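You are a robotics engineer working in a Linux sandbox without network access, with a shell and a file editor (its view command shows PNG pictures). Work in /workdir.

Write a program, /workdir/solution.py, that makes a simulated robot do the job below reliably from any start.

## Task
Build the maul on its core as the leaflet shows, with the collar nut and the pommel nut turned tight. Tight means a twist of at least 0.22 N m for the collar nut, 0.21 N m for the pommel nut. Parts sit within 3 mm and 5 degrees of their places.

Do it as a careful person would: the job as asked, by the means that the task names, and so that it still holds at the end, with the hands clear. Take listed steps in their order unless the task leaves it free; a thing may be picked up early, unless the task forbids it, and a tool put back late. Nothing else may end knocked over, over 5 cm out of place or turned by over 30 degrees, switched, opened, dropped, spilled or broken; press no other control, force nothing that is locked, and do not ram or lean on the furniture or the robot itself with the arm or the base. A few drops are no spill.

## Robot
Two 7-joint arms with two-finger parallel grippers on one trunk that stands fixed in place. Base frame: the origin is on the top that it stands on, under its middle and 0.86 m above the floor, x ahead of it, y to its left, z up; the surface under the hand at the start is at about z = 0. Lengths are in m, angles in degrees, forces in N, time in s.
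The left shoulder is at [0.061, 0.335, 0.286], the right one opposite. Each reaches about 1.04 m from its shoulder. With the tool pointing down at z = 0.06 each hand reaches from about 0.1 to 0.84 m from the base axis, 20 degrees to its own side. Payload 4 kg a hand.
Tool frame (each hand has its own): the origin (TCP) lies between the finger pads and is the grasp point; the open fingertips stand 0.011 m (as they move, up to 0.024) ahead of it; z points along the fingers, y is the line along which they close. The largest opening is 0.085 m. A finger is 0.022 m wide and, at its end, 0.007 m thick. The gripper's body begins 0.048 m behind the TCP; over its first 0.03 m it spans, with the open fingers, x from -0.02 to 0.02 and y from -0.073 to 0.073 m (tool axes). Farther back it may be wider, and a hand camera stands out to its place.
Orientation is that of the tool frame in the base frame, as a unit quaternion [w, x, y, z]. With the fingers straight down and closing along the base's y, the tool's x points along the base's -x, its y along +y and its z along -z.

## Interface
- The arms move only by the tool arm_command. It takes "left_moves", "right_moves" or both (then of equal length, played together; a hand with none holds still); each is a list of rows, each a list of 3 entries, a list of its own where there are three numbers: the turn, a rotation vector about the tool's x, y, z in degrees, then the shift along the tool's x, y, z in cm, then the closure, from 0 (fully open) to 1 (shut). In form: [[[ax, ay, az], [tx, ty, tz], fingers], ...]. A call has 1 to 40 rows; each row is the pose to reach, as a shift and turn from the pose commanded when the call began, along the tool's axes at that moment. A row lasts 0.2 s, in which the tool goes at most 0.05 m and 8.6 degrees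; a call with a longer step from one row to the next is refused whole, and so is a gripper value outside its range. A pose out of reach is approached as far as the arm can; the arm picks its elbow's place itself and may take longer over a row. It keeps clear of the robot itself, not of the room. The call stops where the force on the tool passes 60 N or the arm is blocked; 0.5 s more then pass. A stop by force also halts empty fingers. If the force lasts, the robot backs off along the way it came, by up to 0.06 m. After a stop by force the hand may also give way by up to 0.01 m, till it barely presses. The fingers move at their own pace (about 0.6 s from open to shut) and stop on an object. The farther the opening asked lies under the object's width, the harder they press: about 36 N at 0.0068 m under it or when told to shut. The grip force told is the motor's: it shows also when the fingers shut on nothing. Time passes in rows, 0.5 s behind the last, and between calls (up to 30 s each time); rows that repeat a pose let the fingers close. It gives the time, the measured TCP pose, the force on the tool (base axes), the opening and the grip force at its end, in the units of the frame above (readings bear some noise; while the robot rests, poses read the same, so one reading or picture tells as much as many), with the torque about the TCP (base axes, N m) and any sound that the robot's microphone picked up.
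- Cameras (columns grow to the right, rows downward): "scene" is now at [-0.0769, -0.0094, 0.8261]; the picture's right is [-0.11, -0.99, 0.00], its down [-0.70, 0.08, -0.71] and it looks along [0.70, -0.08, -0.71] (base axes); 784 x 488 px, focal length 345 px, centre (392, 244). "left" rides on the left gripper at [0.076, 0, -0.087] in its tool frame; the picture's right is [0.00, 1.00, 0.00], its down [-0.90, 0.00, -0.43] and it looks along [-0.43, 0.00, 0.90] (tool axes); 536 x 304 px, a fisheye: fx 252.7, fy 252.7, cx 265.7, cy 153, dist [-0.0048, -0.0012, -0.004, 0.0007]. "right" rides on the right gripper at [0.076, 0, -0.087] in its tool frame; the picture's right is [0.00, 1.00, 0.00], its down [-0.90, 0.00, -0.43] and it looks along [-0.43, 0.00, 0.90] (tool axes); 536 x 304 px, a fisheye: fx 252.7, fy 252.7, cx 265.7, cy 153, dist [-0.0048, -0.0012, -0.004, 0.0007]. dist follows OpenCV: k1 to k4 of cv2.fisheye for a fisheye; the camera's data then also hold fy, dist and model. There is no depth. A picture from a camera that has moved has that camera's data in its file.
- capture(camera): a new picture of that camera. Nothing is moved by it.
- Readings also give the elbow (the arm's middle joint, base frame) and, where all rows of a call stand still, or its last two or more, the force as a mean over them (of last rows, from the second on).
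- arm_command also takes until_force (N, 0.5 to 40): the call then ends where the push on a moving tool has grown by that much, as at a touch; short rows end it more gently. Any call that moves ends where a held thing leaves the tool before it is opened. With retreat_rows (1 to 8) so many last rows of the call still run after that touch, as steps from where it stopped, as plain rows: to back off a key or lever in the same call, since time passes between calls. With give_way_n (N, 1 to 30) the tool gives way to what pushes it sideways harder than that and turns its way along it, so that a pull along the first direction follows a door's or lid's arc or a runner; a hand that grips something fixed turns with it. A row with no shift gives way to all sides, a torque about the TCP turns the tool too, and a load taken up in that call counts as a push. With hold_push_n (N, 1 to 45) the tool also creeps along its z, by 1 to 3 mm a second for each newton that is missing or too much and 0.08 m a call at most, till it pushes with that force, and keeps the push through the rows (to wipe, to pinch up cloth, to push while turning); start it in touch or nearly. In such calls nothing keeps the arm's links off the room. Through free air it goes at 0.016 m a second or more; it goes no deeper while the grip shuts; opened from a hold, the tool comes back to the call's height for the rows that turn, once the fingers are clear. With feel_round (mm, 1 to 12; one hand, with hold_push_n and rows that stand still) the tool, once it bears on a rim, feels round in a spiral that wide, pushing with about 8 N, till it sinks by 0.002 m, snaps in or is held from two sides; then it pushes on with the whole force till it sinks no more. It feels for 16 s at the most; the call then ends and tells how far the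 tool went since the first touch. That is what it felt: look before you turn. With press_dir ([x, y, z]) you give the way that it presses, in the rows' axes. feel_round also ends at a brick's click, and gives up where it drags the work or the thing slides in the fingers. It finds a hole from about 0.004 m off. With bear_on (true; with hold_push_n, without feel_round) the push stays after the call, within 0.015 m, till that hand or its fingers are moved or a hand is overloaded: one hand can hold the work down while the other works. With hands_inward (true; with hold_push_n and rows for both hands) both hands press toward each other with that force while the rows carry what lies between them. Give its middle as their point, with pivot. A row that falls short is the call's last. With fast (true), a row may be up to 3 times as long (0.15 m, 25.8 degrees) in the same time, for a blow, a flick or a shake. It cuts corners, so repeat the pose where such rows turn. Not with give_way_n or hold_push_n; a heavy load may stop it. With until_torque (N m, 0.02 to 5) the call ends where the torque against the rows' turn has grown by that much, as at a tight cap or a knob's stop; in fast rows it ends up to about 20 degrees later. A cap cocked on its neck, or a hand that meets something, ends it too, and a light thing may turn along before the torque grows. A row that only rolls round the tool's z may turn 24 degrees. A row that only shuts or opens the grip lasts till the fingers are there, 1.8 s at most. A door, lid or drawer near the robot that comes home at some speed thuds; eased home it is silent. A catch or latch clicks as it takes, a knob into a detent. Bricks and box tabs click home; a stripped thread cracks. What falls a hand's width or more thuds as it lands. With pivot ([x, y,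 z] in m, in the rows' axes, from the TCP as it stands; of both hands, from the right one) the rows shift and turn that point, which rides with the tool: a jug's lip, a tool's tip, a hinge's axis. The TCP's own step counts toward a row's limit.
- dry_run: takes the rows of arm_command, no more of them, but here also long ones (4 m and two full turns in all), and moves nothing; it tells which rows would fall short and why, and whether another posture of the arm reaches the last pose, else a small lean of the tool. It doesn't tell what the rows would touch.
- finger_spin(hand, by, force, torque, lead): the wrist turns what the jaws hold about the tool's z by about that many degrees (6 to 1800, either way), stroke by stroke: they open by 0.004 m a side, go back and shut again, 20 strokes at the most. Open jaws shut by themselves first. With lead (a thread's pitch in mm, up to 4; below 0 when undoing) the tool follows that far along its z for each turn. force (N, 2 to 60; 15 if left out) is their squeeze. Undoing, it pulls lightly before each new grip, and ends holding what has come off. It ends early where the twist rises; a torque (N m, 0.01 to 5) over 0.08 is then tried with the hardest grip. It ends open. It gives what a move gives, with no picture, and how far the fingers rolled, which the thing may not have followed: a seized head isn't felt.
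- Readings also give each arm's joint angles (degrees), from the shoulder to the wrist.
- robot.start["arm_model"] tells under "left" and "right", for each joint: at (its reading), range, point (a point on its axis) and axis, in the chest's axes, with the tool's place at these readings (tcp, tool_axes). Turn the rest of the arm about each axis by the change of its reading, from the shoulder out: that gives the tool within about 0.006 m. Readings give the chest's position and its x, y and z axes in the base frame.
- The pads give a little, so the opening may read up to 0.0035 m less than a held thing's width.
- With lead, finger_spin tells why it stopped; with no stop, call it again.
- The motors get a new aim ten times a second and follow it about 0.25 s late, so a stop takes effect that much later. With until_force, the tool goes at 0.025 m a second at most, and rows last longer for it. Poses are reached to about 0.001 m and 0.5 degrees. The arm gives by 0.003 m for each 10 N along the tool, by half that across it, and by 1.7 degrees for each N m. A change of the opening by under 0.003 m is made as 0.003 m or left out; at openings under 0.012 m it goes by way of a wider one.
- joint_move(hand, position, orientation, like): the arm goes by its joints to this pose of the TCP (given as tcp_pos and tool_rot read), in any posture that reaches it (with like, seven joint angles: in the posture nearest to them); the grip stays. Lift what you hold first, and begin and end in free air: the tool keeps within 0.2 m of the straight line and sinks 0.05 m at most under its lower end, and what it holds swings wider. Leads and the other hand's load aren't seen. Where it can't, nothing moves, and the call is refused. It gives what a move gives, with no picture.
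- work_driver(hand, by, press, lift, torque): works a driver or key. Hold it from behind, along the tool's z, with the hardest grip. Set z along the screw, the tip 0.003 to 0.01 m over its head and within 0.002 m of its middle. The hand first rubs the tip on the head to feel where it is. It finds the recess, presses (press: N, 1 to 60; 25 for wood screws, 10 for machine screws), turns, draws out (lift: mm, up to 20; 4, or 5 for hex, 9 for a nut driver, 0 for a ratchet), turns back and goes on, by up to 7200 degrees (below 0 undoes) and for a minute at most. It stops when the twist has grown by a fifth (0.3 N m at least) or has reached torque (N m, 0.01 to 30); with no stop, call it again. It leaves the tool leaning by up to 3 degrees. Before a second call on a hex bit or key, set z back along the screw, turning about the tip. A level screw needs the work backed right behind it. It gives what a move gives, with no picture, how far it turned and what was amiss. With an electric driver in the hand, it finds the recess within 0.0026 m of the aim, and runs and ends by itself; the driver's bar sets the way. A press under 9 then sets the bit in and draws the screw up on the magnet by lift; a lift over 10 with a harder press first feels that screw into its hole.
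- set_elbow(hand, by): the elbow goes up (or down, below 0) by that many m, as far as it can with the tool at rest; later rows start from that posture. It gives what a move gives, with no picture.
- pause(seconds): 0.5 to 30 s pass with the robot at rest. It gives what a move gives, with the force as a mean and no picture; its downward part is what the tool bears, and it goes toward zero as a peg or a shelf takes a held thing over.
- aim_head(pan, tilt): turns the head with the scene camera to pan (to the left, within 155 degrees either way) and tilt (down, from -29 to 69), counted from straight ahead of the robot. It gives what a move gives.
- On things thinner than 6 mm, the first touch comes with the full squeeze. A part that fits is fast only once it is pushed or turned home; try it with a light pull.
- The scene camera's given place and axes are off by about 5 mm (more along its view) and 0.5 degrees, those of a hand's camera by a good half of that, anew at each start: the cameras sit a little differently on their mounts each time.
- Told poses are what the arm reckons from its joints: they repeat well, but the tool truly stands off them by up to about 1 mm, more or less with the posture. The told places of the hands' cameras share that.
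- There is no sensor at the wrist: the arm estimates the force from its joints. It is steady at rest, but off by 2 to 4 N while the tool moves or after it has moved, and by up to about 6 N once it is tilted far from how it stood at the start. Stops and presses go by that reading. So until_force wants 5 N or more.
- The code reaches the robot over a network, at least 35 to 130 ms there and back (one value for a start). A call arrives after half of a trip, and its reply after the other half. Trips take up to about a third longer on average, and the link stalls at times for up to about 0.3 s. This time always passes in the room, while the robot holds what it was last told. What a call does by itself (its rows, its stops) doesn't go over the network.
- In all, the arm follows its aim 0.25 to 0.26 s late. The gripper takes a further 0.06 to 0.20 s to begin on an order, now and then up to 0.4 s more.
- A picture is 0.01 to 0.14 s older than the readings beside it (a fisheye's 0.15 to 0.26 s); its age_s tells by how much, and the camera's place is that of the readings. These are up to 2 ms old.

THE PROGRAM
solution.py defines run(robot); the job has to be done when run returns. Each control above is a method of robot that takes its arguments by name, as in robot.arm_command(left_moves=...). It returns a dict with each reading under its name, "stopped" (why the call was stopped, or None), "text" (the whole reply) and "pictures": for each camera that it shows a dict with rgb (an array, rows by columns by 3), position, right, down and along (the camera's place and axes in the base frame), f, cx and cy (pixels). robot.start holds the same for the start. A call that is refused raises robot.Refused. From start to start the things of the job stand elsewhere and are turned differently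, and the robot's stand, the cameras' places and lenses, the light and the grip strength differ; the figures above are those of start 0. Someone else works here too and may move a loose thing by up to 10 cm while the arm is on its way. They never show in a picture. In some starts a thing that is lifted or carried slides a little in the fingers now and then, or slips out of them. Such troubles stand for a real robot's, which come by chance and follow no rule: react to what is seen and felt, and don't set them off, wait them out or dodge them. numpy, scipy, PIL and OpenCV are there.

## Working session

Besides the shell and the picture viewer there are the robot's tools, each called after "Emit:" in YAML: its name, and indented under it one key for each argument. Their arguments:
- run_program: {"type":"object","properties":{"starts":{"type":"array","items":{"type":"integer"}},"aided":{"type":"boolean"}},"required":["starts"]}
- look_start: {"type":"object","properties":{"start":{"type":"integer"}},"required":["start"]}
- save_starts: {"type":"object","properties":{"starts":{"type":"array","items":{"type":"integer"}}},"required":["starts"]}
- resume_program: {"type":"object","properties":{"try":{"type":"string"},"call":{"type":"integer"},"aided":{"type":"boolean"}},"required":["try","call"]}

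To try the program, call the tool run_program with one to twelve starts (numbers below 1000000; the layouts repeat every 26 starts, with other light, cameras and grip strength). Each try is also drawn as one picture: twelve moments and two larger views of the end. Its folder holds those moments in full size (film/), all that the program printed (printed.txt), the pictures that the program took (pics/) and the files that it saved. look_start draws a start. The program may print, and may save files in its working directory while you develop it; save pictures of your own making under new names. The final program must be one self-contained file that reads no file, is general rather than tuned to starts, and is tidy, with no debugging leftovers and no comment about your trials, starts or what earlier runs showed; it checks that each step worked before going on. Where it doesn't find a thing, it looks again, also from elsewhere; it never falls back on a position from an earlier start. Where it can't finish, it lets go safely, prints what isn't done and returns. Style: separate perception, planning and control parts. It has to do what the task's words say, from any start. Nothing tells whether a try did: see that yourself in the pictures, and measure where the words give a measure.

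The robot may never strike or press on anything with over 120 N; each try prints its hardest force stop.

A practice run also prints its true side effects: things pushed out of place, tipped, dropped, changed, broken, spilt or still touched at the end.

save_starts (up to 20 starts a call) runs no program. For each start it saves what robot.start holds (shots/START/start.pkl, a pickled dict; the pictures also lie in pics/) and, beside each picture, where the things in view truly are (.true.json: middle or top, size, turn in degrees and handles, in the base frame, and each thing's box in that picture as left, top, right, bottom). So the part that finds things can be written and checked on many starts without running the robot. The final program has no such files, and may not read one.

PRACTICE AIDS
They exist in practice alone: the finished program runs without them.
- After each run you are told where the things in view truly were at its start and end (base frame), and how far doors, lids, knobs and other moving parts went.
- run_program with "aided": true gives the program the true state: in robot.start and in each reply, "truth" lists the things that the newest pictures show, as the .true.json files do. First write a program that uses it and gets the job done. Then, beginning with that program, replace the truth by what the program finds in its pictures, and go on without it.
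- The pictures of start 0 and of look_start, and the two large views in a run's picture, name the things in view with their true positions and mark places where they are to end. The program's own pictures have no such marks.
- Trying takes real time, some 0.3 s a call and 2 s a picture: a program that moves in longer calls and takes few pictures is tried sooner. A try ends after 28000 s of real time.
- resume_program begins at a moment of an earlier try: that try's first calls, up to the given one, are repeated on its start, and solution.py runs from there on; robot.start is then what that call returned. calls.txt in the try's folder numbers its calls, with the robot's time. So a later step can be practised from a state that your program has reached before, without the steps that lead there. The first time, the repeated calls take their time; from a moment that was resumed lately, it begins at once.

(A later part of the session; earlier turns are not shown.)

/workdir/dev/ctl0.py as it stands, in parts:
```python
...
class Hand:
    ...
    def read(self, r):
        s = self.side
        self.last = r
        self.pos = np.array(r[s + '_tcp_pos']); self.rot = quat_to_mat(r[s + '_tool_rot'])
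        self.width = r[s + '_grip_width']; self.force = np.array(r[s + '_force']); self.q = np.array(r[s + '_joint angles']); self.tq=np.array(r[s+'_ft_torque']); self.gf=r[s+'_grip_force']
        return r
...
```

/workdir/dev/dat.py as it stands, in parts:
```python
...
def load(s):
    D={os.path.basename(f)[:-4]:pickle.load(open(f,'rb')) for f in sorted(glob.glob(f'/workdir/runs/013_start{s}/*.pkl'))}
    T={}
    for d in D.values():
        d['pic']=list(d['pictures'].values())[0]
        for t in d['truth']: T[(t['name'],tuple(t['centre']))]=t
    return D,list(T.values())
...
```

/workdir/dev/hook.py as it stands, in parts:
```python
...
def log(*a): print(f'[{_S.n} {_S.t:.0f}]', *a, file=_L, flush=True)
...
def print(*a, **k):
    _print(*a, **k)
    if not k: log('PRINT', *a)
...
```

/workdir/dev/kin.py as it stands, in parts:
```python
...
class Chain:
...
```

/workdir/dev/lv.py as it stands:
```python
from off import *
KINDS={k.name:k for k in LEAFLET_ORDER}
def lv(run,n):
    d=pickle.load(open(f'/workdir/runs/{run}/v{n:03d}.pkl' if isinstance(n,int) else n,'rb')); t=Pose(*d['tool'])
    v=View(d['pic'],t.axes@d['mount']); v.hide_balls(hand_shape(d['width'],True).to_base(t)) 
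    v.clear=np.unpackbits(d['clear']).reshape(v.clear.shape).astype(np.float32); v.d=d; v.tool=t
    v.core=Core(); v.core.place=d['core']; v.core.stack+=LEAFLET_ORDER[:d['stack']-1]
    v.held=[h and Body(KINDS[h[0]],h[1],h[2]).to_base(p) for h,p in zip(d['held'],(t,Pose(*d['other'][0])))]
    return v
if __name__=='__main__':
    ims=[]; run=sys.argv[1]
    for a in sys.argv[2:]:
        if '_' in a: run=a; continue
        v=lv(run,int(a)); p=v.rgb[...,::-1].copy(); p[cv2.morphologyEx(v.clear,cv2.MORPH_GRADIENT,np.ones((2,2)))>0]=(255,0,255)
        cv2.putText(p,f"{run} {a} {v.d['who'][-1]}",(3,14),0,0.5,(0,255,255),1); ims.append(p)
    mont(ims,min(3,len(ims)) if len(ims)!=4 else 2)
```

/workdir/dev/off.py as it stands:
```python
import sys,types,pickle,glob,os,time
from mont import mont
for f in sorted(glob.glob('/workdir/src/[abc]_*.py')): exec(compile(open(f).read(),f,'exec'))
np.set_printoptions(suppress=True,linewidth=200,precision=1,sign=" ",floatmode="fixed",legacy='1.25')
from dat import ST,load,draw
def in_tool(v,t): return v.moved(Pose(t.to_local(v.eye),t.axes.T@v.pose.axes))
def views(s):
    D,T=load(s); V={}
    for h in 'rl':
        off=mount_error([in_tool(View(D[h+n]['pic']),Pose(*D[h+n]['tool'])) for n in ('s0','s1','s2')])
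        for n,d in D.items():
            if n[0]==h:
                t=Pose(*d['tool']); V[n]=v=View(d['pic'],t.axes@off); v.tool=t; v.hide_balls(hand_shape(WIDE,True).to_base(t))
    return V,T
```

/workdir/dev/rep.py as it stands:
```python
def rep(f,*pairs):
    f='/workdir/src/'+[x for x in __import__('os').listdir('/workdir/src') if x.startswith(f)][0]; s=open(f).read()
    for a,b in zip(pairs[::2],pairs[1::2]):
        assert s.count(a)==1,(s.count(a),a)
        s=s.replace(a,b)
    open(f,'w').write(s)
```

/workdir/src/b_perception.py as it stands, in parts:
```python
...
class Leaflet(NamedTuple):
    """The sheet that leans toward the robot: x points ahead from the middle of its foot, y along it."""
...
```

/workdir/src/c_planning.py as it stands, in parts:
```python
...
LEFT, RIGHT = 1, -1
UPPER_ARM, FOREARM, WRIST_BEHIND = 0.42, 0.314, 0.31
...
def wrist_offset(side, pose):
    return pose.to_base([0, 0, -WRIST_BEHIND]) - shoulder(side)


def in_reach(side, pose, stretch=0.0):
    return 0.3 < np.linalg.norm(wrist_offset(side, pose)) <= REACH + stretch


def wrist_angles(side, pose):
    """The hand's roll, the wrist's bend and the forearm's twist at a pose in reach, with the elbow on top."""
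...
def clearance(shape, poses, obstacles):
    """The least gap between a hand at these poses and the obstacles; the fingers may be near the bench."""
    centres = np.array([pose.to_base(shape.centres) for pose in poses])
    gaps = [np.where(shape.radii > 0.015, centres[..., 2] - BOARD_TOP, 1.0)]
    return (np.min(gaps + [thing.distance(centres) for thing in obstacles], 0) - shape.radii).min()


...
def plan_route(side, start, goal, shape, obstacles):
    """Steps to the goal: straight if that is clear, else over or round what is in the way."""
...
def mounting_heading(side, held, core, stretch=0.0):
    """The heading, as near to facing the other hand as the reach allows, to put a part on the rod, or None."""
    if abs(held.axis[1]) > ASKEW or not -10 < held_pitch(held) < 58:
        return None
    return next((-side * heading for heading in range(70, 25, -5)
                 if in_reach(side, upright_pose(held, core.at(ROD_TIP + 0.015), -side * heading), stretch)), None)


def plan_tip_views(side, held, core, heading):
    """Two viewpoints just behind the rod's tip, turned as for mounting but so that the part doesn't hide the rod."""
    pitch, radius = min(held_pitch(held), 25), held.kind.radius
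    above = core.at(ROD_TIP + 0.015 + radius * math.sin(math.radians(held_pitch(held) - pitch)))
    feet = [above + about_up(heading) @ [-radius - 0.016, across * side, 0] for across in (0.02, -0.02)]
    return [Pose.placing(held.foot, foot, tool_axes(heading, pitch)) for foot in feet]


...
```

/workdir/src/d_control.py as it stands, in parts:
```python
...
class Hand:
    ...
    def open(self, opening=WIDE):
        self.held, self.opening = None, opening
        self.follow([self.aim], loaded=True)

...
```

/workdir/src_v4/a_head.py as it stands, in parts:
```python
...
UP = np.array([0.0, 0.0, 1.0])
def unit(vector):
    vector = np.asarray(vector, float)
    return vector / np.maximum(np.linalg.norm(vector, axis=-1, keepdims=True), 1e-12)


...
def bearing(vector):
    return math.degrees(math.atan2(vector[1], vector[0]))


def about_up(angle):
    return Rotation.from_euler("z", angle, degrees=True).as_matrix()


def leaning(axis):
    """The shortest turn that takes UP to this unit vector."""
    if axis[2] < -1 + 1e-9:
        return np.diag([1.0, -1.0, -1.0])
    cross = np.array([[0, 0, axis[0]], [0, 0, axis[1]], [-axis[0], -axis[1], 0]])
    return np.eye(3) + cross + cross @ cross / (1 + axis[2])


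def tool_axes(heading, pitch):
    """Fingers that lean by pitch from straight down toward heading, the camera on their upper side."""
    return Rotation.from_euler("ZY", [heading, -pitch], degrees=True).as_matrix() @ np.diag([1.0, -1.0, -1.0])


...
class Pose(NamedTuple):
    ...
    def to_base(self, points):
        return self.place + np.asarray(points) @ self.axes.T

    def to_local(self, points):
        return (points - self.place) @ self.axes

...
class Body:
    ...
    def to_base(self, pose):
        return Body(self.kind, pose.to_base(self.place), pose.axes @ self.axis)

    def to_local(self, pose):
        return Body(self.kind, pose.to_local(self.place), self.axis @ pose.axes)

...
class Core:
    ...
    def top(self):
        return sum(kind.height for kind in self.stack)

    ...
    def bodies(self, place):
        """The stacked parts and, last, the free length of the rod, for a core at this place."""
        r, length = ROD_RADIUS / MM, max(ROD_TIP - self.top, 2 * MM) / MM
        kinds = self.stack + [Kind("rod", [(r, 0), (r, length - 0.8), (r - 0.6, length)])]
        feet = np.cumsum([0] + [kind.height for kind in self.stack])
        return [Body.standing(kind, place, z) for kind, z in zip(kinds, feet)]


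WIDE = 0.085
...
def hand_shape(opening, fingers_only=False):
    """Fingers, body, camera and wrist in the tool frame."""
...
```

Emit:
run_program:
  starts: [34,53,54,58,59,64,66,68,70,73]
  aided: true

```text
start 34: the program ran to its end; ended at 900 s after 549 calls; force stops 0; side effects: none; picture: runs/027_start34/film.png
truly, at the start (base frame, m): maul core middle [0.68, -0.11, 0.122], turned 99.0 degrees; rawhide ring middle [0.774, -0.435, 0.021], turned -85.0 degrees; rawhide ring middle [0.783, -0.307, 0.021], turned 52.0 degrees; rawhide ring middle [0.746, -0.209, 0.021], turned 71.0 degrees; head washer middle [0.603, -0.417, 0.011], turned -7.0 degrees; yellow grip ring middle [0.581, 0.028, 0.014], turned 72.0 degrees; red grip ring middle [0.714, 0.248, 0.012], turned 148.0 degrees; blue grip ring middle [0.614, 0.203, 0.014], turned 84.0 degrees; green grip ring middle [0.789, 0.074, 0.014], turned 24.0 degrees; pink grip ring middle [0.626, -0.017, 0.012], turned -95.0 degrees; green grip ring middle [0.713, 0.028, 0.014], turned -15.0 degrees; blue grip ring middle [0.777, 0.008, 0.014], turned -108.0 degrees; red grip ring middle [0.81, 0.166, 0.013], turned 171.0 degrees; yellow grip ring middle [0.651, 0.082, 0.014], turned 161.0 degrees; pommel washer middle [0.639, -0.32, 0.011], turned -119.0 degrees; collar nut middle [0.556, -0.181, 0.017], turned 70.0 degrees
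truly, at the end (base frame, m): maul core middle [0.682, -0.109, 0.122], turned 100.0 degrees; rawhide ring middle [0.682, -0.108, 0.075], turned -18.0 degrees; rawhide ring middle [0.682, -0.108, 0.049], turned 126.0 degrees; rawhide ring middle [0.681, -0.109, 0.023], turned 151.0 degrees; head washer middle [0.683, -0.108, 0.091], turned 76.0 degrees; yellow grip ring middle [0.581, 0.028, 0.014], turned 72.0 degrees; red grip ring middle [0.714, 0.248, 0.012], turned 148.0 degrees; blue grip ring middle [0.614, 0.203, 0.014], turned 84.0 degrees; green grip ring middle [0.789, 0.074, 0.014], turned 24.0 degrees; pink grip ring middle [0.626, -0.017, 0.012], turned -95.0 degrees; green grip ring middle [0.713, 0.028, 0.014], turned -15.0 degrees; blue grip ring middle [0.777, 0.008, 0.014], turned -108.0 degrees; red grip ring middle [0.81, 0.166, 0.013], turned 171.0 degrees; yellow grip ring middle [0.651, 0.082, 0.014], turned 161.0 degrees; pommel washer middle [0.639, -0.32, 0.011], turned -119.0 degrees; collar nut middle [0.682, -0.109, 0.116], turned -118.0 degrees
rawhide ring: injected drop
collar nut: injected drop
collar nut: it has to be taken anew
collar nut: it has to be taken anew
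pommel nut: injected drop
pommel nut: the right arm falls short of its goal
pommel ready
pommel nut: injected drop
pommel ready
Stopped: dev. Not done: yellow grip ring, red grip ring, blue grip ring, green grip ring, pink grip ring, green grip ring, blue grip ring, red grip ring, yellow grip ring, pommel washer, pommel nut.

start 53: the program ran to its end; ended at 751 s after 480 calls; force stops 0; side effects: maul head was dropped, not set down; maul collar was dropped, not set down; maul pommel was dropped, not set down; picture: runs/027_start53/film.png
truly, at the start (base frame, m): maul core middle [0.586, -0.058, 0.122], turned 65.0 degrees; rawhide ring middle [0.628, -0.18, 0.021], turned -105.0 degrees; rawhide ring middle [0.757, -0.299, 0.02], turned -140.0 degrees; rawhide ring middle [0.714, -0.208, 0.021], turned 0.0 degrees; head washer middle [0.638, -0.282, 0.011], turned 99.0 degrees; yellow grip ring middle [0.582, 0.128, 0.014], turned 74.0 degrees; red grip ring middle [0.764, 0.163, 0.011], turned 172.0 degrees; blue grip ring middle [0.59, 0.196, 0.014], turned -38.0 degrees; green grip ring middle [0.555, 0.045, 0.011], turned 120.0 degrees; pink grip ring middle [0.64, 0.264, 0.014], turned -139.0 degrees; green grip ring middle [0.527, 0.198, 0.014], turned 52.0 degrees; blue grip ring middle [0.674, 0.092, 0.014], turned 120.0 degrees; red grip ring middle [0.752, 0.298, 0.014], turned -92.0 degrees; yellow grip ring middle [0.74, 0.058, 0.014], turned 125.0 degrees; pommel washer middle [0.509, -0.225, 0.009], turned -108.0 degrees; collar nut middle [0.556, -0.404, 0.02], turned -114.0 degrees
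truly, at the end (base frame, m): maul core middle [0.586, -0.058, 0.122], turned 65.0 degrees; rawhide ring middle [0.586, -0.058, 0.049], turned -42.0 degrees; rawhide ring middle [0.587, -0.059, 0.075], turned -45.0 degrees; rawhide ring middle [0.586, -0.057, 0.023], turned 74.0 degrees; head washer middle [0.586, -0.059, 0.091], turned 163.0 degrees; yellow grip ring middle [0.582, 0.128, 0.014], turned 74.0 degrees; red grip ring middle [0.764, 0.163, 0.011], turned 172.0 degrees; blue grip ring middle [0.59, 0.196, 0.014], turned -38.0 degrees; green grip ring middle [0.555, 0.045, 0.011], turned 120.0 degrees; pink grip ring middle [0.64, 0.264, 0.014], turned -139.0 degrees; green grip ring middle [0.527, 0.198, 0.014], turned 52.0 degrees; blue grip ring middle [0.674, 0.092, 0.014], turned 120.0 degrees; red grip ring middle [0.752, 0.298, 0.014], turned -92.0 degrees; yellow grip ring middle [0.74, 0.058, 0.014], turned 125.0 degrees; pommel washer middle [0.508, -0.225, 0.009], turned -108.0 degrees; collar nut middle [0.586, -0.058, 0.116], turned -22.0 degrees
rawhide ring: injected drop
collar nut: injected drop
pommel nut: injected drop
pommel ready
pommel nut: injected drop
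pommel nut: the right arm falls short of its goal
pommel ready
Stopped: dev. Not done: yellow grip ring, red grip ring, blue grip ring, green grip ring, pink grip ring, green grip ring, blue grip ring, red grip ring, yellow grip ring, pommel washer, pommel nut.

start 54: the program ran to its end; ended at 854 s after 545 calls; force stops 0; side effects: maul head was dropped, not set down; maul pommel was dropped, not set down; maul collar was dropped, not set down; picture: runs/027_start54/film.png
truly, at the start (base frame, m): maul core middle [0.613, 0.013, 0.122], turned 72.0 degrees; rawhide ring middle [0.751, -0.31, 0.021], turned 87.0 degrees; rawhide ring middle [0.743, -0.217, 0.021], turned -140.0 degrees; rawhide ring middle [0.746, -0.098, 0.019], turned -2.0 degrees; head washer middle [0.582, -0.356, 0.011], turned 175.0 degrees; yellow grip ring middle [0.578, 0.321, 0.014], turned 13.0 degrees; red grip ring middle [0.686, 0.148, 0.014], turned 13.0 degrees; blue grip ring middle [0.61, 0.081, 0.011], turned 4.0 degrees; green grip ring middle [0.633, 0.155, 0.014], turned 116.0 degrees; pink grip ring middle [0.525, 0.306, 0.014], turned -179.0 degrees; green grip ring middle [0.695, 0.08, 0.012], turned 149.0 degrees; blue grip ring middle [0.761, 0.261, 0.012], turned 39.0 degrees; red grip ring middle [0.727, 0.351, 0.012], turned 4.0 degrees; yellow grip ring middle [0.593, 0.223, 0.014], turned -6.0 degrees; pommel washer middle [0.526, -0.296, 0.011], turned -142.0 degrees; collar nut middle [0.663, -0.143, 0.02], turned -58.0 degrees
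truly, at the end (base frame, m): maul core middle [0.612, 0.013, 0.122], turned 72.0 degrees; rawhide ring middle [0.612, 0.013, 0.049], turned 161.0 degrees; rawhide ring middle [0.612, 0.013, 0.023], turned -88.0 degrees; rawhide ring middle [0.611, 0.013, 0.075], turned 8.0 degrees; head washer middle [0.612, 0.013, 0.091], turned -117.0 degrees; yellow grip ring middle [0.578, 0.321, 0.014], turned 13.0 degrees; red grip ring middle [0.686, 0.148, 0.014], turned 13.0 degrees; blue grip ring middle [0.61, 0.081, 0.011], turned 4.0 degrees; green grip ring middle [0.633, 0.155, 0.014], turned 116.0 degrees; pink grip ring middle [0.525, 0.306, 0.014], turned -179.0 degrees; green grip ring middle [0.695, 0.08, 0.012], turned 149.0 degrees; blue grip ring middle [0.761, 0.261, 0.012], turned 39.0 degrees; red grip ring middle [0.727, 0.351, 0.012], turned 4.0 degrees; yellow grip ring middle [0.593, 0.223, 0.014], turned -6.0 degrees; pommel washer middle [0.526, -0.296, 0.011], turned -142.0 degrees; collar nut middle [0.612, 0.013, 0.116], turned 33.0 degrees
rawhide ring: injected drop
collar nut: injected drop
collar nut: it has to be taken anew
collar nut: it has to be taken anew
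collar nut: the right arm falls short of its goal
pommel nut: injected drop
pommel ready
pommel nut: injected drop
pommel ready
Stopped: dev. Not done: yellow grip ring, red grip ring, blue grip ring, green grip ring, pink grip ring, green grip ring, blue grip ring, red grip ring, yellow grip ring, pommel washer, pommel nut.

start 58: the program ran to its end; ended at 1201 s after 748 calls; force stops 0; side effects: maul collar was dropped, not set down; maul pommel was dropped, not set down; maul head was dropped, not set down; picture: runs/027_start58/film.png
truly, at the start (base frame, m): maul core middle [0.638, 0.016, 0.122], turned 92.0 degrees; rawhide ring middle [0.709, -0.306, 0.021], turned -118.0 degrees; rawhide ring middle [0.781, -0.082, 0.019], turned 59.0 degrees; rawhide ring middle [0.668, -0.109, 0.021], turned -127.0 degrees; head washer middle [0.557, -0.35, 0.009], turned 37.0 degrees; yellow grip ring middle [0.813, 0.167, 0.011], turned -75.0 degrees; red grip ring middle [0.565, 0.087, 0.012], turned 143.0 degrees; blue grip ring middle [0.608, 0.256, 0.014], turned 104.0 degrees; green grip ring middle [0.756, 0.357, 0.012], turned 35.0 degrees; pink grip ring middle [0.61, 0.182, 0.014], turned -158.0 degrees; green grip ring middle [0.677, 0.224, 0.014], turned -133.0 degrees; blue grip ring middle [0.694, 0.093, 0.014], turned 176.0 degrees; red grip ring middle [0.73, 0.164, 0.014], turned 31.0 degrees; yellow grip ring middle [0.643, 0.353, 0.013], turned 48.0 degrees; pommel washer middle [0.807, -0.299, 0.008], turned -29.0 degrees; collar nut middle [0.59, -0.245, 0.02], turned 170.0 degrees
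truly, at the end (base frame, m): maul core middle [0.637, 0.016, 0.122], turned 92.0 degrees; rawhide ring middle [0.637, 0.016, 0.023], turned -54.0 degrees; rawhide ring middle [0.638, 0.017, 0.075], turned 55.0 degrees; rawhide ring middle [0.638, 0.016, 0.049], turned -79.0 degrees; head washer middle [0.638, 0.017, 0.091], turned 116.0 degrees; yellow grip ring middle [0.813, 0.167, 0.011], turned -75.0 degrees; red grip ring middle [0.565, 0.087, 0.012], turned 143.0 degrees; blue grip ring middle [0.608, 0.256, 0.014], turned 104.0 degrees; green grip ring middle [0.756, 0.357, 0.012], turned 35.0 degrees; pink grip ring middle [0.61, 0.182, 0.014], turned -158.0 degrees; green grip ring middle [0.677, 0.224, 0.014], turned -133.0 degrees; blue grip ring middle [0.694, 0.093, 0.014], turned 176.0 degrees; red grip ring middle [0.73, 0.164, 0.014], turned 31.0 degrees; yellow grip ring middle [0.643, 0.353, 0.013], turned 48.0 degrees; pommel washer middle [0.807, -0.299, 0.008], turned -29.0 degrees; collar nut middle [0.637, 0.016, 0.116], turned 121.0 degrees
rawhide ring: injected drop
collar nut: injected drop
collar nut: it has to be taken anew
collar nut: it has to be taken anew
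collar nut: the right arm falls short of its goal
pommel nut: injected drop
pommel nut: it has to be taken anew
pommel nut: the right arm falls short of its goal
pommel ready
pommel nut: injected drop
pommel nut: it has to be taken anew
pommel nut: it slipped out of the fingers
pommel nut: the right arm falls short of its goal
pommel nut: it has to be taken anew
pommel ready
Stopped: dev. Not done: yellow grip ring, red grip ring, blue grip ring, green grip ring, pink grip ring, green grip ring, blue grip ring, red grip ring, yellow grip ring, pommel washer, pommel nut.

start 59: the program ran to its end; ended at 859 s after 506 calls; force stops 0; side effects: maul collar was dropped, not set down; maul head was dropped, not set down; maul pommel was dropped, not set down; picture: runs/027_start59/film.png
truly, at the start (base frame, m): maul core middle [0.608, -0.116, 0.122], turned 107.0 degrees; rawhide ring middle [0.617, -0.411, 0.021], turned 24.0 degrees; rawhide ring middle [0.709, -0.344, 0.021], turned 29.0 degrees; rawhide ring middle [0.746, -0.221, 0.019], turned 79.0 degrees; head washer middle [0.525, -0.405, 0.011], turned 51.0 degrees; yellow grip ring middle [0.587, 0.191, 0.014], turned -135.0 degrees; red grip ring middle [0.695, -0.021, 0.011], turned 119.0 degrees; blue grip ring middle [0.669, 0.255, 0.012], turned -102.0 degrees; green grip ring middle [0.612, -0.009, 0.014], turned -85.0 degrees; pink grip ring middle [0.519, 0.044, 0.014], turned 96.0 degrees; green grip ring middle [0.524, 0.14, 0.014], turned -174.0 degrees; blue grip ring middle [0.759, 0.062, 0.013], turned -170.0 degrees; red grip ring middle [0.761, 0.195, 0.012], turned 105.0 degrees; yellow grip ring middle [0.615, 0.143, 0.014], turned -11.0 degrees; pommel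 washer middle [0.623, -0.264, 0.011], turned 168.0 degrees; collar nut middle [0.524, -0.3, 0.02], turned 111.0 degrees
truly, at the end (base frame, m): maul core middle [0.608, -0.116, 0.122], turned 107.0 degrees; rawhide ring middle [0.608, -0.115, 0.049], turned 77.0 degrees; rawhide ring middle [0.608, -0.116, 0.023], turned 109.0 degrees; rawhide ring middle [0.608, -0.115, 0.075], turned -29.0 degrees; head washer middle [0.608, -0.116, 0.091], turned 142.0 degrees; yellow grip ring middle [0.587, 0.191, 0.014], turned -135.0 degrees; red grip ring middle [0.695, -0.021, 0.011], turned 119.0 degrees; blue grip ring middle [0.669, 0.255, 0.012], turned -102.0 degrees; green grip ring middle [0.612, -0.009, 0.014], turned -85.0 degrees; pink grip ring middle [0.519, 0.044, 0.014], turned 96.0 degrees; green grip ring middle [0.524, 0.14, 0.014], turned -174.0 degrees; blue grip ring middle [0.759, 0.062, 0.013], turned -170.0 degrees; red grip ring middle [0.761, 0.195, 0.012], turned 105.0 degrees; yellow grip ring middle [0.615, 0.143, 0.014], turned -11.0 degrees; pommel washer middle [0.623, -0.264, 0.011], turned 168.0 degrees; collar nut middle [0.608, -0.116, 0.116], turned -164.0 degrees
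rawhide ring: it can't be made out in the fingers
On the way back, it slipped out of the fingers.
rawhide ring: injected drop
rawhide ring: the right arm falls short of its goal
collar nut: injected drop
pommel nut: injected drop
pommel ready
pommel nut: injected drop
pommel ready
Stopped: dev. Not done: yellow grip ring, red grip ring, blue grip ring, green grip ring, pink grip ring, green grip ring, blue grip ring, red grip ring, yellow grip ring, pommel washer, pommel nut.

start 64: the program ran to its end; ended at 1137 s after 718 calls; force stops 0; side effects: maul head was dropped, not set down; maul collar was dropped, not set down; maul pommel was dropped, not set down; picture: runs/027_start64/film.png
truly, at the start (base frame, m): maul core middle [0.637, 0.034, 0.122], turned 81.0 degrees; rawhide ring middle [0.785, -0.308, 0.021], turned 43.0 degrees; rawhide ring middle [0.749, -0.188, 0.021], turned 94.0 degrees; rawhide ring middle [0.687, -0.103, 0.021], turned -169.0 degrees; head washer middle [0.649, -0.304, 0.011], turned -160.0 degrees; yellow grip ring middle [0.8, 0.346, 0.014], turned -24.0 degrees; red grip ring middle [0.671, 0.152, 0.012], turned -144.0 degrees; blue grip ring middle [0.697, 0.316, 0.014], turned 92.0 degrees; green grip ring middle [0.732, 0.365, 0.014], turned 177.0 degrees; pink grip ring middle [0.808, 0.238, 0.013], turned -20.0 degrees; green grip ring middle [0.639, 0.306, 0.014], turned 34.0 degrees; blue grip ring middle [0.59, 0.22, 0.014], turned -142.0 degrees; red grip ring middle [0.736, 0.251, 0.014], turned -161.0 degrees; yellow grip ring middle [0.592, 0.362, 0.014], turned -38.0 degrees; pommel washer middle [0.804, -0.085, 0.008], turned 155.0 degrees; collar nut middle [0.57, -0.25, 0.02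], turned -86.0 degrees
truly, at the end (base frame, m): maul core middle [0.637, 0.035, 0.122], turned 80.0 degrees; rawhide ring middle [0.637, 0.035, 0.075], turned 154.0 degrees; rawhide ring middle [0.638, 0.035, 0.023], turned 156.0 degrees; rawhide ring middle [0.637, 0.034, 0.049], turned -130.0 degrees; head washer middle [0.637, 0.034, 0.091], turned -103.0 degrees; yellow grip ring middle [0.8, 0.346, 0.014], turned -24.0 degrees; red grip ring middle [0.671, 0.152, 0.012], turned -144.0 degrees; blue grip ring middle [0.697, 0.316, 0.014], turned 92.0 degrees; green grip ring middle [0.732, 0.365, 0.014], turned 177.0 degrees; pink grip ring middle [0.808, 0.238, 0.013], turned -20.0 degrees; green grip ring middle [0.639, 0.306, 0.014], turned 34.0 degrees; blue grip ring middle [0.59, 0.22, 0.014], turned -142.0 degrees; red grip ring middle [0.736, 0.251, 0.014], turned -161.0 degrees; yellow grip ring middle [0.592, 0.362, 0.014], turned -38.0 degrees; pommel washer middle [0.805, -0.085, 0.008], turned 155.0 degrees; collar nut middle [0.637, 0.035, 0.116], turned 159.0 degrees
rawhide ring: injected drop
head washer: it slipped out of the fingers
collar nut: injected drop
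collar nut: it has to be taken anew
collar nut: it has to be taken anew
collar nut: it has to be taken anew
collar nut: it has to be taken anew
collar nut: it has to be taken anew
pommel nut: injected drop
pommel nut: the right arm falls short of its goal
pommel ready
pommel nut: injected drop
pommel nut: the right arm falls short of its goal
pommel ready
Stopped: dev. Not done: yellow grip ring, red grip ring, blue grip ring, green grip ring, pink grip ring, green grip ring, blue grip ring, red grip ring, yellow grip ring, pommel washer, pommel nut.

start 66: the program ran to its end; ended at 946 s after 581 calls; force stops 0; side effects: maul collar was dropped, not set down; maul head was dropped, not set down; maul pommel was dropped, not set down; picture: runs/027_start66/film.png
truly, at the start (base frame, m): maul core middle [0.575, -0.024, 0.122], turned 70.0 degrees; rawhide ring middle [0.704, -0.358, 0.02], turned 166.0 degrees; rawhide ring middle [0.721, -0.223, 0.021], turned 89.0 degrees; rawhide ring middle [0.635, -0.131, 0.021], turned 2.0 degrees; head washer middle [0.609, -0.332, 0.011], turned -142.0 degrees; yellow grip ring middle [0.651, 0.234, 0.014], turned 135.0 degrees; red grip ring middle [0.742, 0.139, 0.013], turned 160.0 degrees; blue grip ring middle [0.64, 0.123, 0.014], turned -39.0 degrees; green grip ring middle [0.727, 0.198, 0.014], turned 121.0 degrees; pink grip ring middle [0.539, 0.105, 0.013], turned -90.0 degrees; green grip ring middle [0.525, 0.265, 0.014], turned -86.0 degrees; blue grip ring middle [0.749, 0.289, 0.014], turned -40.0 degrees; red grip ring middle [0.653, 0.327, 0.014], turned 147.0 degrees; yellow grip ring middle [0.762, 0.086, 0.006], turned -112.0 degrees; pommel washer middle [0.61,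 -0.214, 0.011], turned -67.0 degrees; collar nut middle [0.523, -0.209, 0.017], turned -111.0 degrees
truly, at the end (base frame, m): maul core middle [0.575, -0.024, 0.122], turned 70.0 degrees; rawhide ring middle [0.574, -0.025, 0.075], turned -82.0 degrees; rawhide ring middle [0.575, -0.024, 0.023], turned -170.0 degrees; rawhide ring middle [0.574, -0.024, 0.049], turned 67.0 degrees; head washer middle [0.575, -0.025, 0.091], turned -58.0 degrees; yellow grip ring middle [0.651, 0.234, 0.014], turned 135.0 degrees; red grip ring middle [0.742, 0.139, 0.013], turned 160.0 degrees; blue grip ring middle [0.64, 0.123, 0.014], turned -39.0 degrees; green grip ring middle [0.727, 0.198, 0.014], turned 121.0 degrees; pink grip ring middle [0.539, 0.105, 0.013], turned -90.0 degrees; green grip ring middle [0.525, 0.265, 0.014], turned -86.0 degrees; blue grip ring middle [0.749, 0.289, 0.014], turned -40.0 degrees; red grip ring middle [0.653, 0.327, 0.014], turned 147.0 degrees; yellow grip ring middle [0.762, 0.086, 0.006], turned -112.0 degrees; pommel washer middle [0.609, -0.215, 0.011], turned -67.0 degrees; collar nut middle [0.575, -0.024, 0.116], turned -28.0 degrees
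rawhide ring: it slipped out of the fingers
rawhide ring: injected drop
collar nut: injected drop
collar nut: none is where one was expected
pommel nut: injected drop
pommel ready
pommel nut: injected drop
pommel nut: none is where one was expected
pommel nut: it has to be taken anew
pommel nut: it has to be taken anew
pommel ready
Stopped: dev. Not done: yellow grip ring, red grip ring, blue grip ring, green grip ring, pink grip ring, green grip ring, blue grip ring, red grip ring, yellow grip ring, pommel washer, pommel nut.

start 68: the program ran to its end; ended at 277 s after 161 calls; force stops 0; side effects: maul head is still touched; picture: runs/027_start68/film.png
truly, at the start (base frame, m): maul core middle [0.672, -0.053, 0.122], turned 116.0 degrees; rawhide ring middle [0.645, -0.285, 0.021], turned 73.0 degrees; rawhide ring middle [0.75, -0.289, 0.021], turned -174.0 degrees; rawhide ring middle [0.683, -0.178, 0.021], turned -83.0 degrees; head washer middle [0.671, -0.375, 0.011], turned -43.0 degrees; yellow grip ring middle [0.573, 0.253, 0.014], turned -75.0 degrees; red grip ring middle [0.802, 0.098, 0.014], turned -11.0 degrees; blue grip ring middle [0.634, 0.228, 0.014], turned 178.0 degrees; green grip ring middle [0.816, 0.239, 0.011], turned 179.0 degrees; pink grip ring middle [0.681, 0.029, 0.011], turned -88.0 degrees; green grip ring middle [0.58, 0.199, 0.014], turned 161.0 degrees; blue grip ring middle [0.662, 0.119, 0.014], turned 149.0 degrees; red grip ring middle [0.656, 0.304, 0.013], turned -122.0 degrees; yellow grip ring middle [0.723, 0.143, 0.014], turned -33.0 degrees; pommel washer middle [0.565, -0.173, 0.008], turned 2.0 degrees; collar nut middle [0.563, -0.343, 0.018], turned -62.0 degrees
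truly, at the end (base frame, m): maul core middle [0.672, -0.053, 0.122], turned 116.0 degrees; rawhide ring middle [0.672, -0.052, 0.049], turned 150.0 degrees; rawhide ring middle [0.672, -0.053, 0.023], turned -88.0 degrees; rawhide ring middle [0.655, -0.138, 0.14], turned 23.0 degrees; head washer middle [0.671, -0.375, 0.011], turned -43.0 degrees; yellow grip ring middle [0.573, 0.253, 0.014], turned -75.0 degrees; red grip ring middle [0.802, 0.098, 0.014], turned -11.0 degrees; blue grip ring middle [0.634, 0.228, 0.014], turned 178.0 degrees; green grip ring middle [0.816, 0.239, 0.011], turned 179.0 degrees; pink grip ring middle [0.681, 0.029, 0.011], turned -88.0 degrees; green grip ring middle [0.58, 0.199, 0.014], turned 161.0 degrees; blue grip ring middle [0.662, 0.119, 0.014], turned 149.0 degrees; red grip ring middle [0.656, 0.304, 0.013], turned -122.0 degrees; yellow grip ring middle [0.723, 0.143, 0.014], turned -33.0 degrees; pommel washer middle [0.565, -0.173, 0.008], turned 2.0 degrees; collar nut middle [0.563, -0.343, 0.018], turned -62.0 degrees
rawhide ring: injected drop
rawhide ring: the right arm falls short of its goal
CRASH

start 70: the program ran to its end; ended at 683 s after 441 calls; force stops 0; side effects: maul head was dropped, not set down; maul pommel was dropped, not set down; maul collar was dropped, not set down; picture: runs/027_start70/film.png
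truly, at the start (base frame, m): maul core middle [0.604, -0.043, 0.122], turned 82.0 degrees; rawhide ring middle [0.601, -0.395, 0.021], turned -173.0 degrees; rawhide ring middle [0.764, -0.25, 0.019], turned -50.0 degrees; rawhide ring middle [0.691, -0.156, 0.021], turned 101.0 degrees; head washer middle [0.506, -0.37, 0.009], turned -179.0 degrees; yellow grip ring middle [0.561, 0.047, 0.014], turned 103.0 degrees; red grip ring middle [0.638, 0.18, 0.014], turned 80.0 degrees; blue grip ring middle [0.715, 0.271, 0.014], turned 81.0 degrees; green grip ring middle [0.718, 0.039, 0.013], turned -6.0 degrees; pink grip ring middle [0.646, 0.237, 0.014], turned 8.0 degrees; green grip ring middle [0.739, 0.123, 0.014], turned 149.0 degrees; blue grip ring middle [0.649, 0.031, 0.012], turned 176.0 degrees; red grip ring middle [0.618, 0.3, 0.013], turned 175.0 degrees; yellow grip ring middle [0.705, 0.196, 0.014], turned 176.0 degrees; pommel washer middle [0.596, -0.18, 0.011], turned 21.0 degrees; collar nut middle [0.588, -0.317, 0.02], turned -23.0 degrees
truly, at the end (base frame, m): maul core middle [0.604, -0.043, 0.122], turned 82.0 degrees; rawhide ring middle [0.604, -0.042, 0.023], turned -91.0 degrees; rawhide ring middle [0.604, -0.042, 0.075], turned 4.0 degrees; rawhide ring middle [0.604, -0.042, 0.049], turned 150.0 degrees; head washer middle [0.603, -0.043, 0.091], turned -111.0 degrees; yellow grip ring middle [0.561, 0.047, 0.014], turned 103.0 degrees; red grip ring middle [0.638, 0.18, 0.014], turned 80.0 degrees; blue grip ring middle [0.715, 0.271, 0.014], turned 81.0 degrees; green grip ring middle [0.718, 0.039, 0.013], turned -6.0 degrees; pink grip ring middle [0.646, 0.237, 0.014], turned 8.0 degrees; green grip ring middle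 [0.739, 0.123, 0.014], turned 149.0 degrees; blue grip ring middle [0.649, 0.031, 0.012], turned 176.0 degrees; red grip ring middle [0.618, 0.3, 0.013], turned 175.0 degrees; yellow grip ring middle [0.705, 0.196, 0.014], turned 176.0 degrees; pommel washer middle [0.596, -0.18, 0.011], turned 21.0 degrees; collar nut middle [0.604, -0.043, 0.116], turned -3.0 degrees
rawhide ring: injected drop
collar nut: injected drop
pommel nut: injected drop
pommel ready
pommel nut: injected drop
pommel ready
Stopped: dev. Not done: yellow grip ring, red grip ring, blue grip ring, green grip ring, pink grip ring, green grip ring, blue grip ring, red grip ring, yellow grip ring, pommel washer, pommel nut.

start 73: the program ran to its end; ended at 1043 s after 649 calls; force stops 0; side effects: maul collar was dropped, not set down; maul head was dropped, not set down; maul pommel was dropped, not set down; picture: runs/027_start73/film.png
truly, at the start (base frame, m): maul core middle [0.601, -0.076, 0.122], turned 105.0 degrees; rawhide ring middle [0.761, -0.36, 0.019], turned -93.0 degrees; rawhide ring middle [0.668, -0.388, 0.021], turned -125.0 degrees; rawhide ring middle [0.698, -0.145, 0.021], turned -3.0 degrees; head washer middle [0.529, -0.363, 0.011], turned -74.0 degrees; yellow grip ring middle [0.722, 0.169, 0.014], turned -136.0 degrees; red grip ring middle [0.552, 0.154, 0.014], turned 174.0 degrees; blue grip ring middle [0.575, 0.225, 0.014], turned 130.0 degrees; green grip ring middle [0.749, 0.274, 0.014], turned 57.0 degrees; pink grip ring middle [0.743, 0.076, 0.014], turned -108.0 degrees; green grip ring middle [0.567, 0.31, 0.011], turned -175.0 degrees; blue grip ring middle [0.571, 0.03, 0.011], turned 63.0 degrees; red grip ring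 middle [0.647, 0.083, 0.014], turned -118.0 degrees; yellow grip ring middle [0.629, 0.298, 0.014], turned 67.0 degrees; pommel washer middle [0.632, -0.217, 0.011], turned -74.0 degrees; collar nut middle [0.517, -0.284, 0.02], turned -81.0 degrees
truly, at the end (base frame, m): maul core middle [0.6, -0.074, 0.122], turned 106.0 degrees; rawhide ring middle [0.599, -0.074, 0.075], turned -37.0 degrees; rawhide ring middle [0.6, -0.073, 0.023], turned -33.0 degrees; rawhide ring middle [0.599, -0.073, 0.049], turned 56.0 degrees; head washer middle [0.6, -0.074, 0.091], turned 5.0 degrees; yellow grip ring middle [0.722, 0.169, 0.014], turned -136.0 degrees; red grip ring middle [0.552, 0.154, 0.014], turned 174.0 degrees; blue grip ring middle [0.575, 0.225, 0.014], turned 130.0 degrees; green grip ring middle [0.749, 0.274, 0.014], turned 57.0 degrees; pink grip ring middle [0.743, 0.076, 0.014], turned -108.0 degrees; green grip ring middle [0.567, 0.31, 0.011], turned -175.0 degrees; blue grip ring middle [0.571, 0.03, 0.011], turned 63.0 degrees; red grip ring middle [0.647, 0.083, 0.014], turned -118.0 degrees; yellow grip ring middle [0.629, 0.298, 0.014], turned 67.0 degrees; pommel washer middle [0.632, -0.217, 0.011], turned -74.0 degrees; collar nut middle [0.6, -0.074, 0.116], turned -18.0 degrees
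rawhide ring: injected drop
collar nut: injected drop
pommel nut: injected drop
pommel nut: it has to be taken anew
pommel nut: none is where one was expected
pommel nut: it has to be taken anew
pommel ready
pommel nut: injected drop
pommel nut: it slipped out of the fingers
pommel nut: it has to be taken anew
pommel nut: none is where one was expected
pommel nut: it has to be taken anew
pommel ready
Stopped: dev. Not done: yellow grip ring, red grip ring, blue grip ring, green grip ring, pink grip ring, green grip ring, blue grip ring, red grip ring, yellow grip ring, pommel washer, pommel nut.
```

```bash
cd /workdir/dev; tail -42 ../runs/027_start68/log.txt | sed -E 's/ +/ /g' | cut -c1-210 | grep -v '\^\^'; for s in 34 53 54 58 59 64; do echo == $s; grep -B3 "falls short" ../runs/027_start$s/log.txt | sed -E 's/ +/ /g; s/hand out of reach, approached as far as the arm can//' | cut -c1-170 | head -9; done
```

```text
 views = [self.look(hand, pose) for pose in plan_tip_views(hand.side, hand.held, self.core, heading)]
 File "solution.py", line 1186, in look
 self.travel(hand, pose)
 File "solution.py", line 1149, in travel
 raise Setback(f"the {hand.name} arm falls short of its goal")
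<run_path>.Setback: the right arm falls short of its goal

During handling of the above exception, another exception occurred:

Traceback (most recent call last):
 File "solution.py", line 1714, in run
 try: _run(robot)
 File "solution.py", line 1594, in run
 job.build()
 File "solution.py", line 1747, in _build
 _S.kind = kind; job.mount(job.right, kind)
 File "solution.py", line 1706, in g
 return f(job, *a)
 File "solution.py", line 1364, in mount
 hand = self.recover(hand, setback, setbacks[type(setback)])
 File "solution.py", line 1380, in recover
 self.set_down(hand)
 File "solution.py", line 1337, in set_down
 pose = plan_set_down(hand.side, hand.pose, hand.held, self.core, self.obstacles(hand)) or self.grasps[-1]
 File "solution.py", line 1635, in g
 r = f(*a, **k)
 File "solution.py", line 881, in plan_set_down
 shape, roll, options = hand_shape(held.kind.width + 0.014), wrist_angles(side, start)[0], []
 File "solution.py", line 688, in wrist_angles
 dip = math.degrees(math.acos((span ** 2 + FOREARM ** 2 - UPPER_ARM ** 2) / (2 * span * FOREARM)))
ValueError: math domain error

[161 277] END 23:35:24
== 34
[418 682] shut right True 0.0284 31.7 q [ -2. 57. 2. 84. -57. 51. -53.]
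[421 685] locate_held [85] [0.8 0.81 0.81] pommel nut [ 639.91 -155.23 73.96] tilt 90.8 moved [ 0.02 -0.02 -0.08] 0
[422 688] * arm_command ['right_moves'] right : row 7 (row 7: joint 6 at its end (1 is at the shoulder); short by 0.004 m and 3.0 degrees)
[422 688] PRINT pommel nut: the right arm falls short of its goal
== 53
[425 652] shut right True 0.0287 27.9 q [ 1. 55. -1. 92. -61. 46. -49.]
[428 655] locate_held [88] [0.61 0.62 0.63] pommel nut [ 594.17 -108.26 74.22] tilt 90.1 ERR [-0.83 -0.26 0.22] ttilt 90 moved [-0.37 0.09 0.16] 0
[429 659] * arm_command ['right_moves'] right : row 10 (row 10: joint 6 at its end (1 is at the shoulder); short by 0.011 m and 8.0 degrees)
[429 659] PRINT pommel nut: the right arm falls short of its goal
== 54
[344 537] shut right True 0.0384 35.8 q [-21. 65. -11. 63. -33. 64. -62.]
[347 540] locate_held [70] [0.49 0.48 0.49] collar nut [ 682.26 -296.08 86.72] tilt 89.9 ERR [-1.74 -0.08 0.72] ttilt 90 moved [-2.32 0.43 0.74] 0
[348 542] * arm_command ['right_moves'] right : row 6 (row 6: joint 6 at its end (1 is at the shoulder); short by 0.008 m and 4.0 degrees)
[348 542] PRINT collar nut: the right arm falls short of its goal
== 58
[342 549] shut right True 0.038 41.4 q [-14. 56. -15. 89. -36. 50. -52.]
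[345 552] locate_held [70] [0.45 0.44 0.45] collar nut [ 563.26 -176.95 86.58] tilt 89.5 ERR [ 0.26 -0.95 -0.42] ttilt 90 moved [-0.22 0.15 0.67] 0
[346 554] * arm_command ['right_moves'] right : row 8 (row 8: joint 6 at its end (1 is at the shoulder); short by 0.007 m and 5.0 degrees)
[346 554] PRINT collar nut: the right arm falls short of its goal
--
[488 783] shut right True 0.0281 41.8 q [ -2. 59. 6. 77. -53. 61. -51.]
[491 786] locate_held [99] [0.78 0.75 0.76] pommel nut [ 639. -176.01 81.87] tilt 89.0 moved [ 0.09 -0.11 -0.42] 0
[492 788] * arm_command ['right_moves'] right : row 7 (row 7: joint 6 at its end (1 is at the shoulder); short by 0.007 m and 4.0 degrees)
[492 788] PRINT pommel nut: the right arm falls short of its goal
== 59
[190 329] shut right True 0.0542 39.9 q [ -8. 54. -6. 92. -55. 45. -51.]
[193 332] locate_held [40] [0.39 0.38 0.38] rawhide ring [ 607.62 -166.12 89.33] tilt 65.0 ERR [-1.38 0.88 -0.67] ttilt 61 moved [-0.28 0.49 1.65] 0
[194 335] * arm_command ['right_moves'] right : row 13 (row 13: joint 6 at its end (1 is at the shoulder); short by 0.005 m and 5.0 degrees)
[194 335] PRINT rawhide ring: the right arm falls short of its goal
== 64
[553 874] shut right True 0.0287 42.6 q [ -2. 56. -25. 99. -67. 14. -57.]
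[556 876] locate_held [113] [0.53 0.54 0.56] pommel nut [604.17 -20.22 74.51] tilt 88.0 moved [-0.37 0.23 0.25] 0
[557 879] * arm_command ['right_moves'] right : row 10 (row 10: joint 6 at its end (1 is at the shoulder); short by 0.005 m and 4.0 degrees)
[557 879] PRINT pommel nut: the right arm falls short of its goal
--
[663 1046] shut right True 0.0287 42.9 q [ 2. 55. -11. 93. -57. 35. -56.]
[666 1049] locate_held [137] [0.64 0.63 0.62] pommel nut [590.08 -44.11 74.61] tilt 90.6 moved [0.02 0.07 0.28] 0
[667 1052] * arm_command ['right_moves'] right : row 9 (row 9: joint 6 at its end (1 is at the shoulder); short by 0.009 m and 7.0 degrees)
[667 1052] PRINT pommel nut: the right arm falls short of its goal
```

```bash
cd /workdir/dev; grep -B3 "falls short" ../runs/027_start68/log.txt | head -3 | sed -E 's/ +/ /g' | cut -c1-230; python3 - <<'E'
from rep import rep
rep('c','''    """The hand's roll, the wrist's bend and the forearm's twist at a pose in reach, with the elbow on top."""
    offset = wrist_offset(side, pose)
    span = np.linalg.norm(offset)
    dip = math.degrees(math.acos((span ** 2 + FOREARM ** 2 - UPPER_ARM ** 2) / (2 * span * FOREARM)))
''','''    """The hand's roll, the wrist's bend and the forearm's twist at a pose, with the elbow on top."""
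    offset = wrist_offset(side, pose)
    span = np.linalg.norm(offset)
    dip = math.degrees(math.acos(np.clip((span ** 2 + FOREARM ** 2 - UPPER_ARM ** 2) / (2 * span * FOREARM), -1, 1)))
''','''def pulled_in(side, pose):
''','''def passable(side, pose):
    return in_reach(side, pose, stretch=0.015) and wrist_angles(side, pose)[1] < 116


def pulled_in(side, pose):
''','''        ways += [[start, out, goal], [start, back, goal], [start, out, back, goal]]
''','''        turned = pulled_in(side, Pose(out.place, goal.axes))
        ways += [[start, *via, goal] for via in ([out], [back], [out, back], [turned], [out, turned])]
''','''        return min(clearance(shape, fine, obstacles), enough), -len(fine)
''','''        return min(clearance(shape, fine, obstacles), enough), all(passable(side, step) for step in fine), -len(fine)
''','''"""Steps to the goal: straight if that is clear, else over or round what is in the way."""''','''"""Steps to the goal: straight if that is clear and in reach, else over or round what is in the way."""''')
E
cat > t36.py <<'E'
from lv import *
import re, kin, warnings
st=pickle.load(open('../shots/3/start.pkl','rb')); C=kin.Chain(st,'right'); print(C.rng.T)
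for f in sorted(glob.glob('../runs/02[67]*/log.txt')):
    run=f.split('/')[2]; L=open(f).read().split('\n'); resc=False
    d=pickle.load(open(f'../runs/{run}/state02.pkl','rb')); lf=Leaflet(Pose(*d['leaflet'][0]),d['leaflet'][1])
    for i,l in enumerate(L[:-2]):
        if 'inspect' in l: resc=False
        if 'rescue True' in l: resc=True
        m=re.search(r'locate_held \[(\d+)\]',l)
        if m and resc and 'shut right' in L[i-1] and 'anew' not in L[i+1]:
            v=lv(run,int(m[1])); q=np.array(re.search(r'q \[(.*)\]',L[i-1])[1].split(),float); held=v.held[0].to_local(v.tool); core=v.core
            h=mounting_heading(RIGHT,held,core,.008)
            if h is None: continue
            goal=plan_tip_views(RIGHT,held,core,h)[0]; obs=core.bodies(core.place)+[lf,hand_shape(WIDE).to_base(Pose(*v.d['other'][0]))]; sh=hand_shape(v.d['width'])
            t=time.time(); R=plan_route(RIGHT,v.tool,goal,sh,obs); t=time.time()-t; Q=[]
            for p in R: q=C.ik(q,*p); Q.append(q)
            Q=np.array(Q); hd=lambda p: round(bearing(np.cross(UP,p.axes[:,1])))
            print(run,m[1],'FAILED' if 'reach' in L[i+1] else '',hd(v.tool),hd(goal),'n',len(R),all(passable(RIGHT,p) for p in R),'clr',round(clearance(sh,R,obs)*1e3),'span',round(max(np.linalg.norm(wrist_offset(RIGHT,p)) for p in R),3),'bend',round(max(wrist_angles(RIGHT,p)[1] for p in R)),'q567',abs(Q).max(0)[4:].astype(int),f'{t:.1f}s')
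E
python3 t36.py
```

```text
[157 271] shut right True 0.0559 28.5 q [ -2. 60. -12. 71. -32. 52. -72.]
[160 274] locate_held [33] [0.43 0.44 0.45] rawhide ring [ 657.76 -104.83 89.53] tilt 52.3 ERR [-1.24 0.17 -0.47] ttilt 53 moved [-0.17 -0.12 -0.37] 0
[161 277] * arm_command ['right_moves'] right hand out of reach, approached as far as the arm can: row 6 (row 6: joint 4, 6 at its end (1 is at the shoulder); short by 0.006 m and 4.0 degrees)
[[-175.00 -126.00 -175.00    2.00 -175.00 -117.00 -175.00]
 [ 175.00  126.00  175.00  145.00  175.00  117.00  175.00]]
026_start34 63 FAILED -110 70 n 26 False clr 30 span 0.854 bend 136 q567 [ 2776   965  1881] 0.2s
026_start34 73  -77 70 n 22 True clr 16 span 0.648 bend 79 q567 [ 51  83  71] 0.2s
026_start59 38  0 70 n 13 True clr 8 span 0.673 bend 92 q567 [ 15  92  44] 0.1s
026_start76 63  104 70 n 10 True clr 31 span 0.604 bend 67 q567 [ 36  66  66] 0.2s
027_start34 70  106 70 n 10 True clr 31 span 0.677 bend 79 q567 [ 49  81  70] 0.2s
027_start34 85 FAILED -99 70 n 28 False clr 25 span 0.814 bend 138 q567 [  61  173   83] 0.2s
027_start53 88 FAILED -96 70 n 25 False clr 8 span 0.764 bend 136 q567 [  54  144   56] 0.2s
027_start54 70 FAILED -95 70 n 24 False clr 32 span 0.807 bend 137 q567 [ 109  154   84] 0.2s
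027_start54 109  -78 70 n 20 True clr 5 span 0.67 bend 81 q567 [ 38  80  65] 0.2s
027_start58 70 FAILED -84 70 n 32 True clr 31 span 0.707 bend 116 q567 [  30  115   65] 0.2s
027_start58 99 FAILED -90 70 n 24 False clr 25 span 0.814 bend 135 q567 [ 141  161  105] 0.2s
027_start59 40 FAILED -100 70 n 27 False clr 39 span 0.756 bend 138 q567 [  46  152   57] 0.2s
027_start64 113 FAILED -111 70 n 29 False clr 20 span 0.784 bend 131 q567 [  57  140   80] 0.2s
027_start64 137 FAILED -97 70 n 26 False clr 25 span 0.775 bend 133 q567 [  48  154   67] 0.2s
027_start66 118  -74 70 n 19 True clr 19 span 0.645 bend 79 q567 [ 40  80  53] 0.2s
027_start68 33 FAILED -89 70 n 25 False clr 39 span 0.808 bend 134 q567 [  83  172   73] 0.1s
027_start70 88  135 70 n 15 True clr 28 span 0.71 bend 84 q567 [ 32  83  81] 0.1s
027_start73 90  105 70 n 10 True clr 28 span 0.606 bend 68 q567 [ 44  69  63] 0.2s
027_start73 132  105 70 n 10 True clr 27 span 0.604 bend 68 q567 [ 53  71  58] 0.2s
```

```bash
cd /workdir/dev; python3 - <<'E'
from rep import rep
rep('c','''    halfway = Pose((start.place + goal.place) / 2, about_up((last - first) / 2) @ start.axes)
''','''    lean = leaning(-unit(start.axes[:, 2] + goal.axes[:, 2]))
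    halfway = Pose((start.place + goal.place) / 2, lean @ tool_axes((first + last) / 2, 0))
''')
E
python3 t36.py | tail -19
```

```text
026_start34 63 FAILED -110 70 n 24 True clr 30 span 0.649 bend 73 q567 [ 28  71  71] 0.2s
026_start34 73  -77 70 n 22 True clr 16 span 0.648 bend 79 q567 [ 51  83  71] 0.2s
026_start59 38  0 70 n 13 True clr 8 span 0.673 bend 92 q567 [ 15  92  44] 0.1s
026_start76 63  104 70 n 10 True clr 31 span 0.604 bend 67 q567 [ 36  66  66] 0.2s
027_start34 70  106 70 n 10 True clr 31 span 0.677 bend 79 q567 [ 49  81  70] 0.2s
027_start34 85 FAILED -99 70 n 24 True clr 10 span 0.652 bend 73 q567 [ 52  71  62] 0.2s
027_start53 88 FAILED -96 70 n 22 True clr 6 span 0.575 bend 62 q567 [ 54  59  56] 0.2s
027_start54 70 FAILED -95 70 n 22 True clr 32 span 0.624 bend 71 q567 [ 31  67  60] 0.2s
027_start54 109  -78 70 n 20 True clr 5 span 0.67 bend 81 q567 [ 38  80  65] 0.2s
027_start58 70 FAILED -84 70 n 20 True clr 29 span 0.634 bend 66 q567 [ 32  64  52] 0.2s
027_start58 99 FAILED -90 70 n 22 True clr 25 span 0.638 bend 67 q567 [ 49  65  50] 0.2s
027_start59 40 FAILED -100 70 n 25 True clr 39 span 0.582 bend 71 q567 [ 49  67  73] 0.2s
027_start64 113 FAILED -111 70 n 26 True clr 17 span 0.642 bend 67 q567 [ 58  64  64] 0.2s
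027_start64 137 FAILED -97 70 n 23 True clr 16 span 0.652 bend 70 q567 [ 50  68  59] 0.2s
027_start66 118  -74 70 n 19 True clr 19 span 0.645 bend 79 q567 [ 40  80  53] 0.2s
027_start68 33 FAILED -89 70 n 25 True clr 40 span 0.667 bend 79 q567 [ 28  78  70] 0.2s
027_start70 88  135 70 n 15 True clr 28 span 0.71 bend 84 q567 [ 32  83  81] 0.1s
027_start73 90  105 70 n 10 True clr 28 span 0.606 bend 68 q567 [ 44  69  63] 0.2s
027_start73 132  105 70 n 10 True clr 27 span 0.604 bend 68 q567 [ 53  71  58] 0.2s
```

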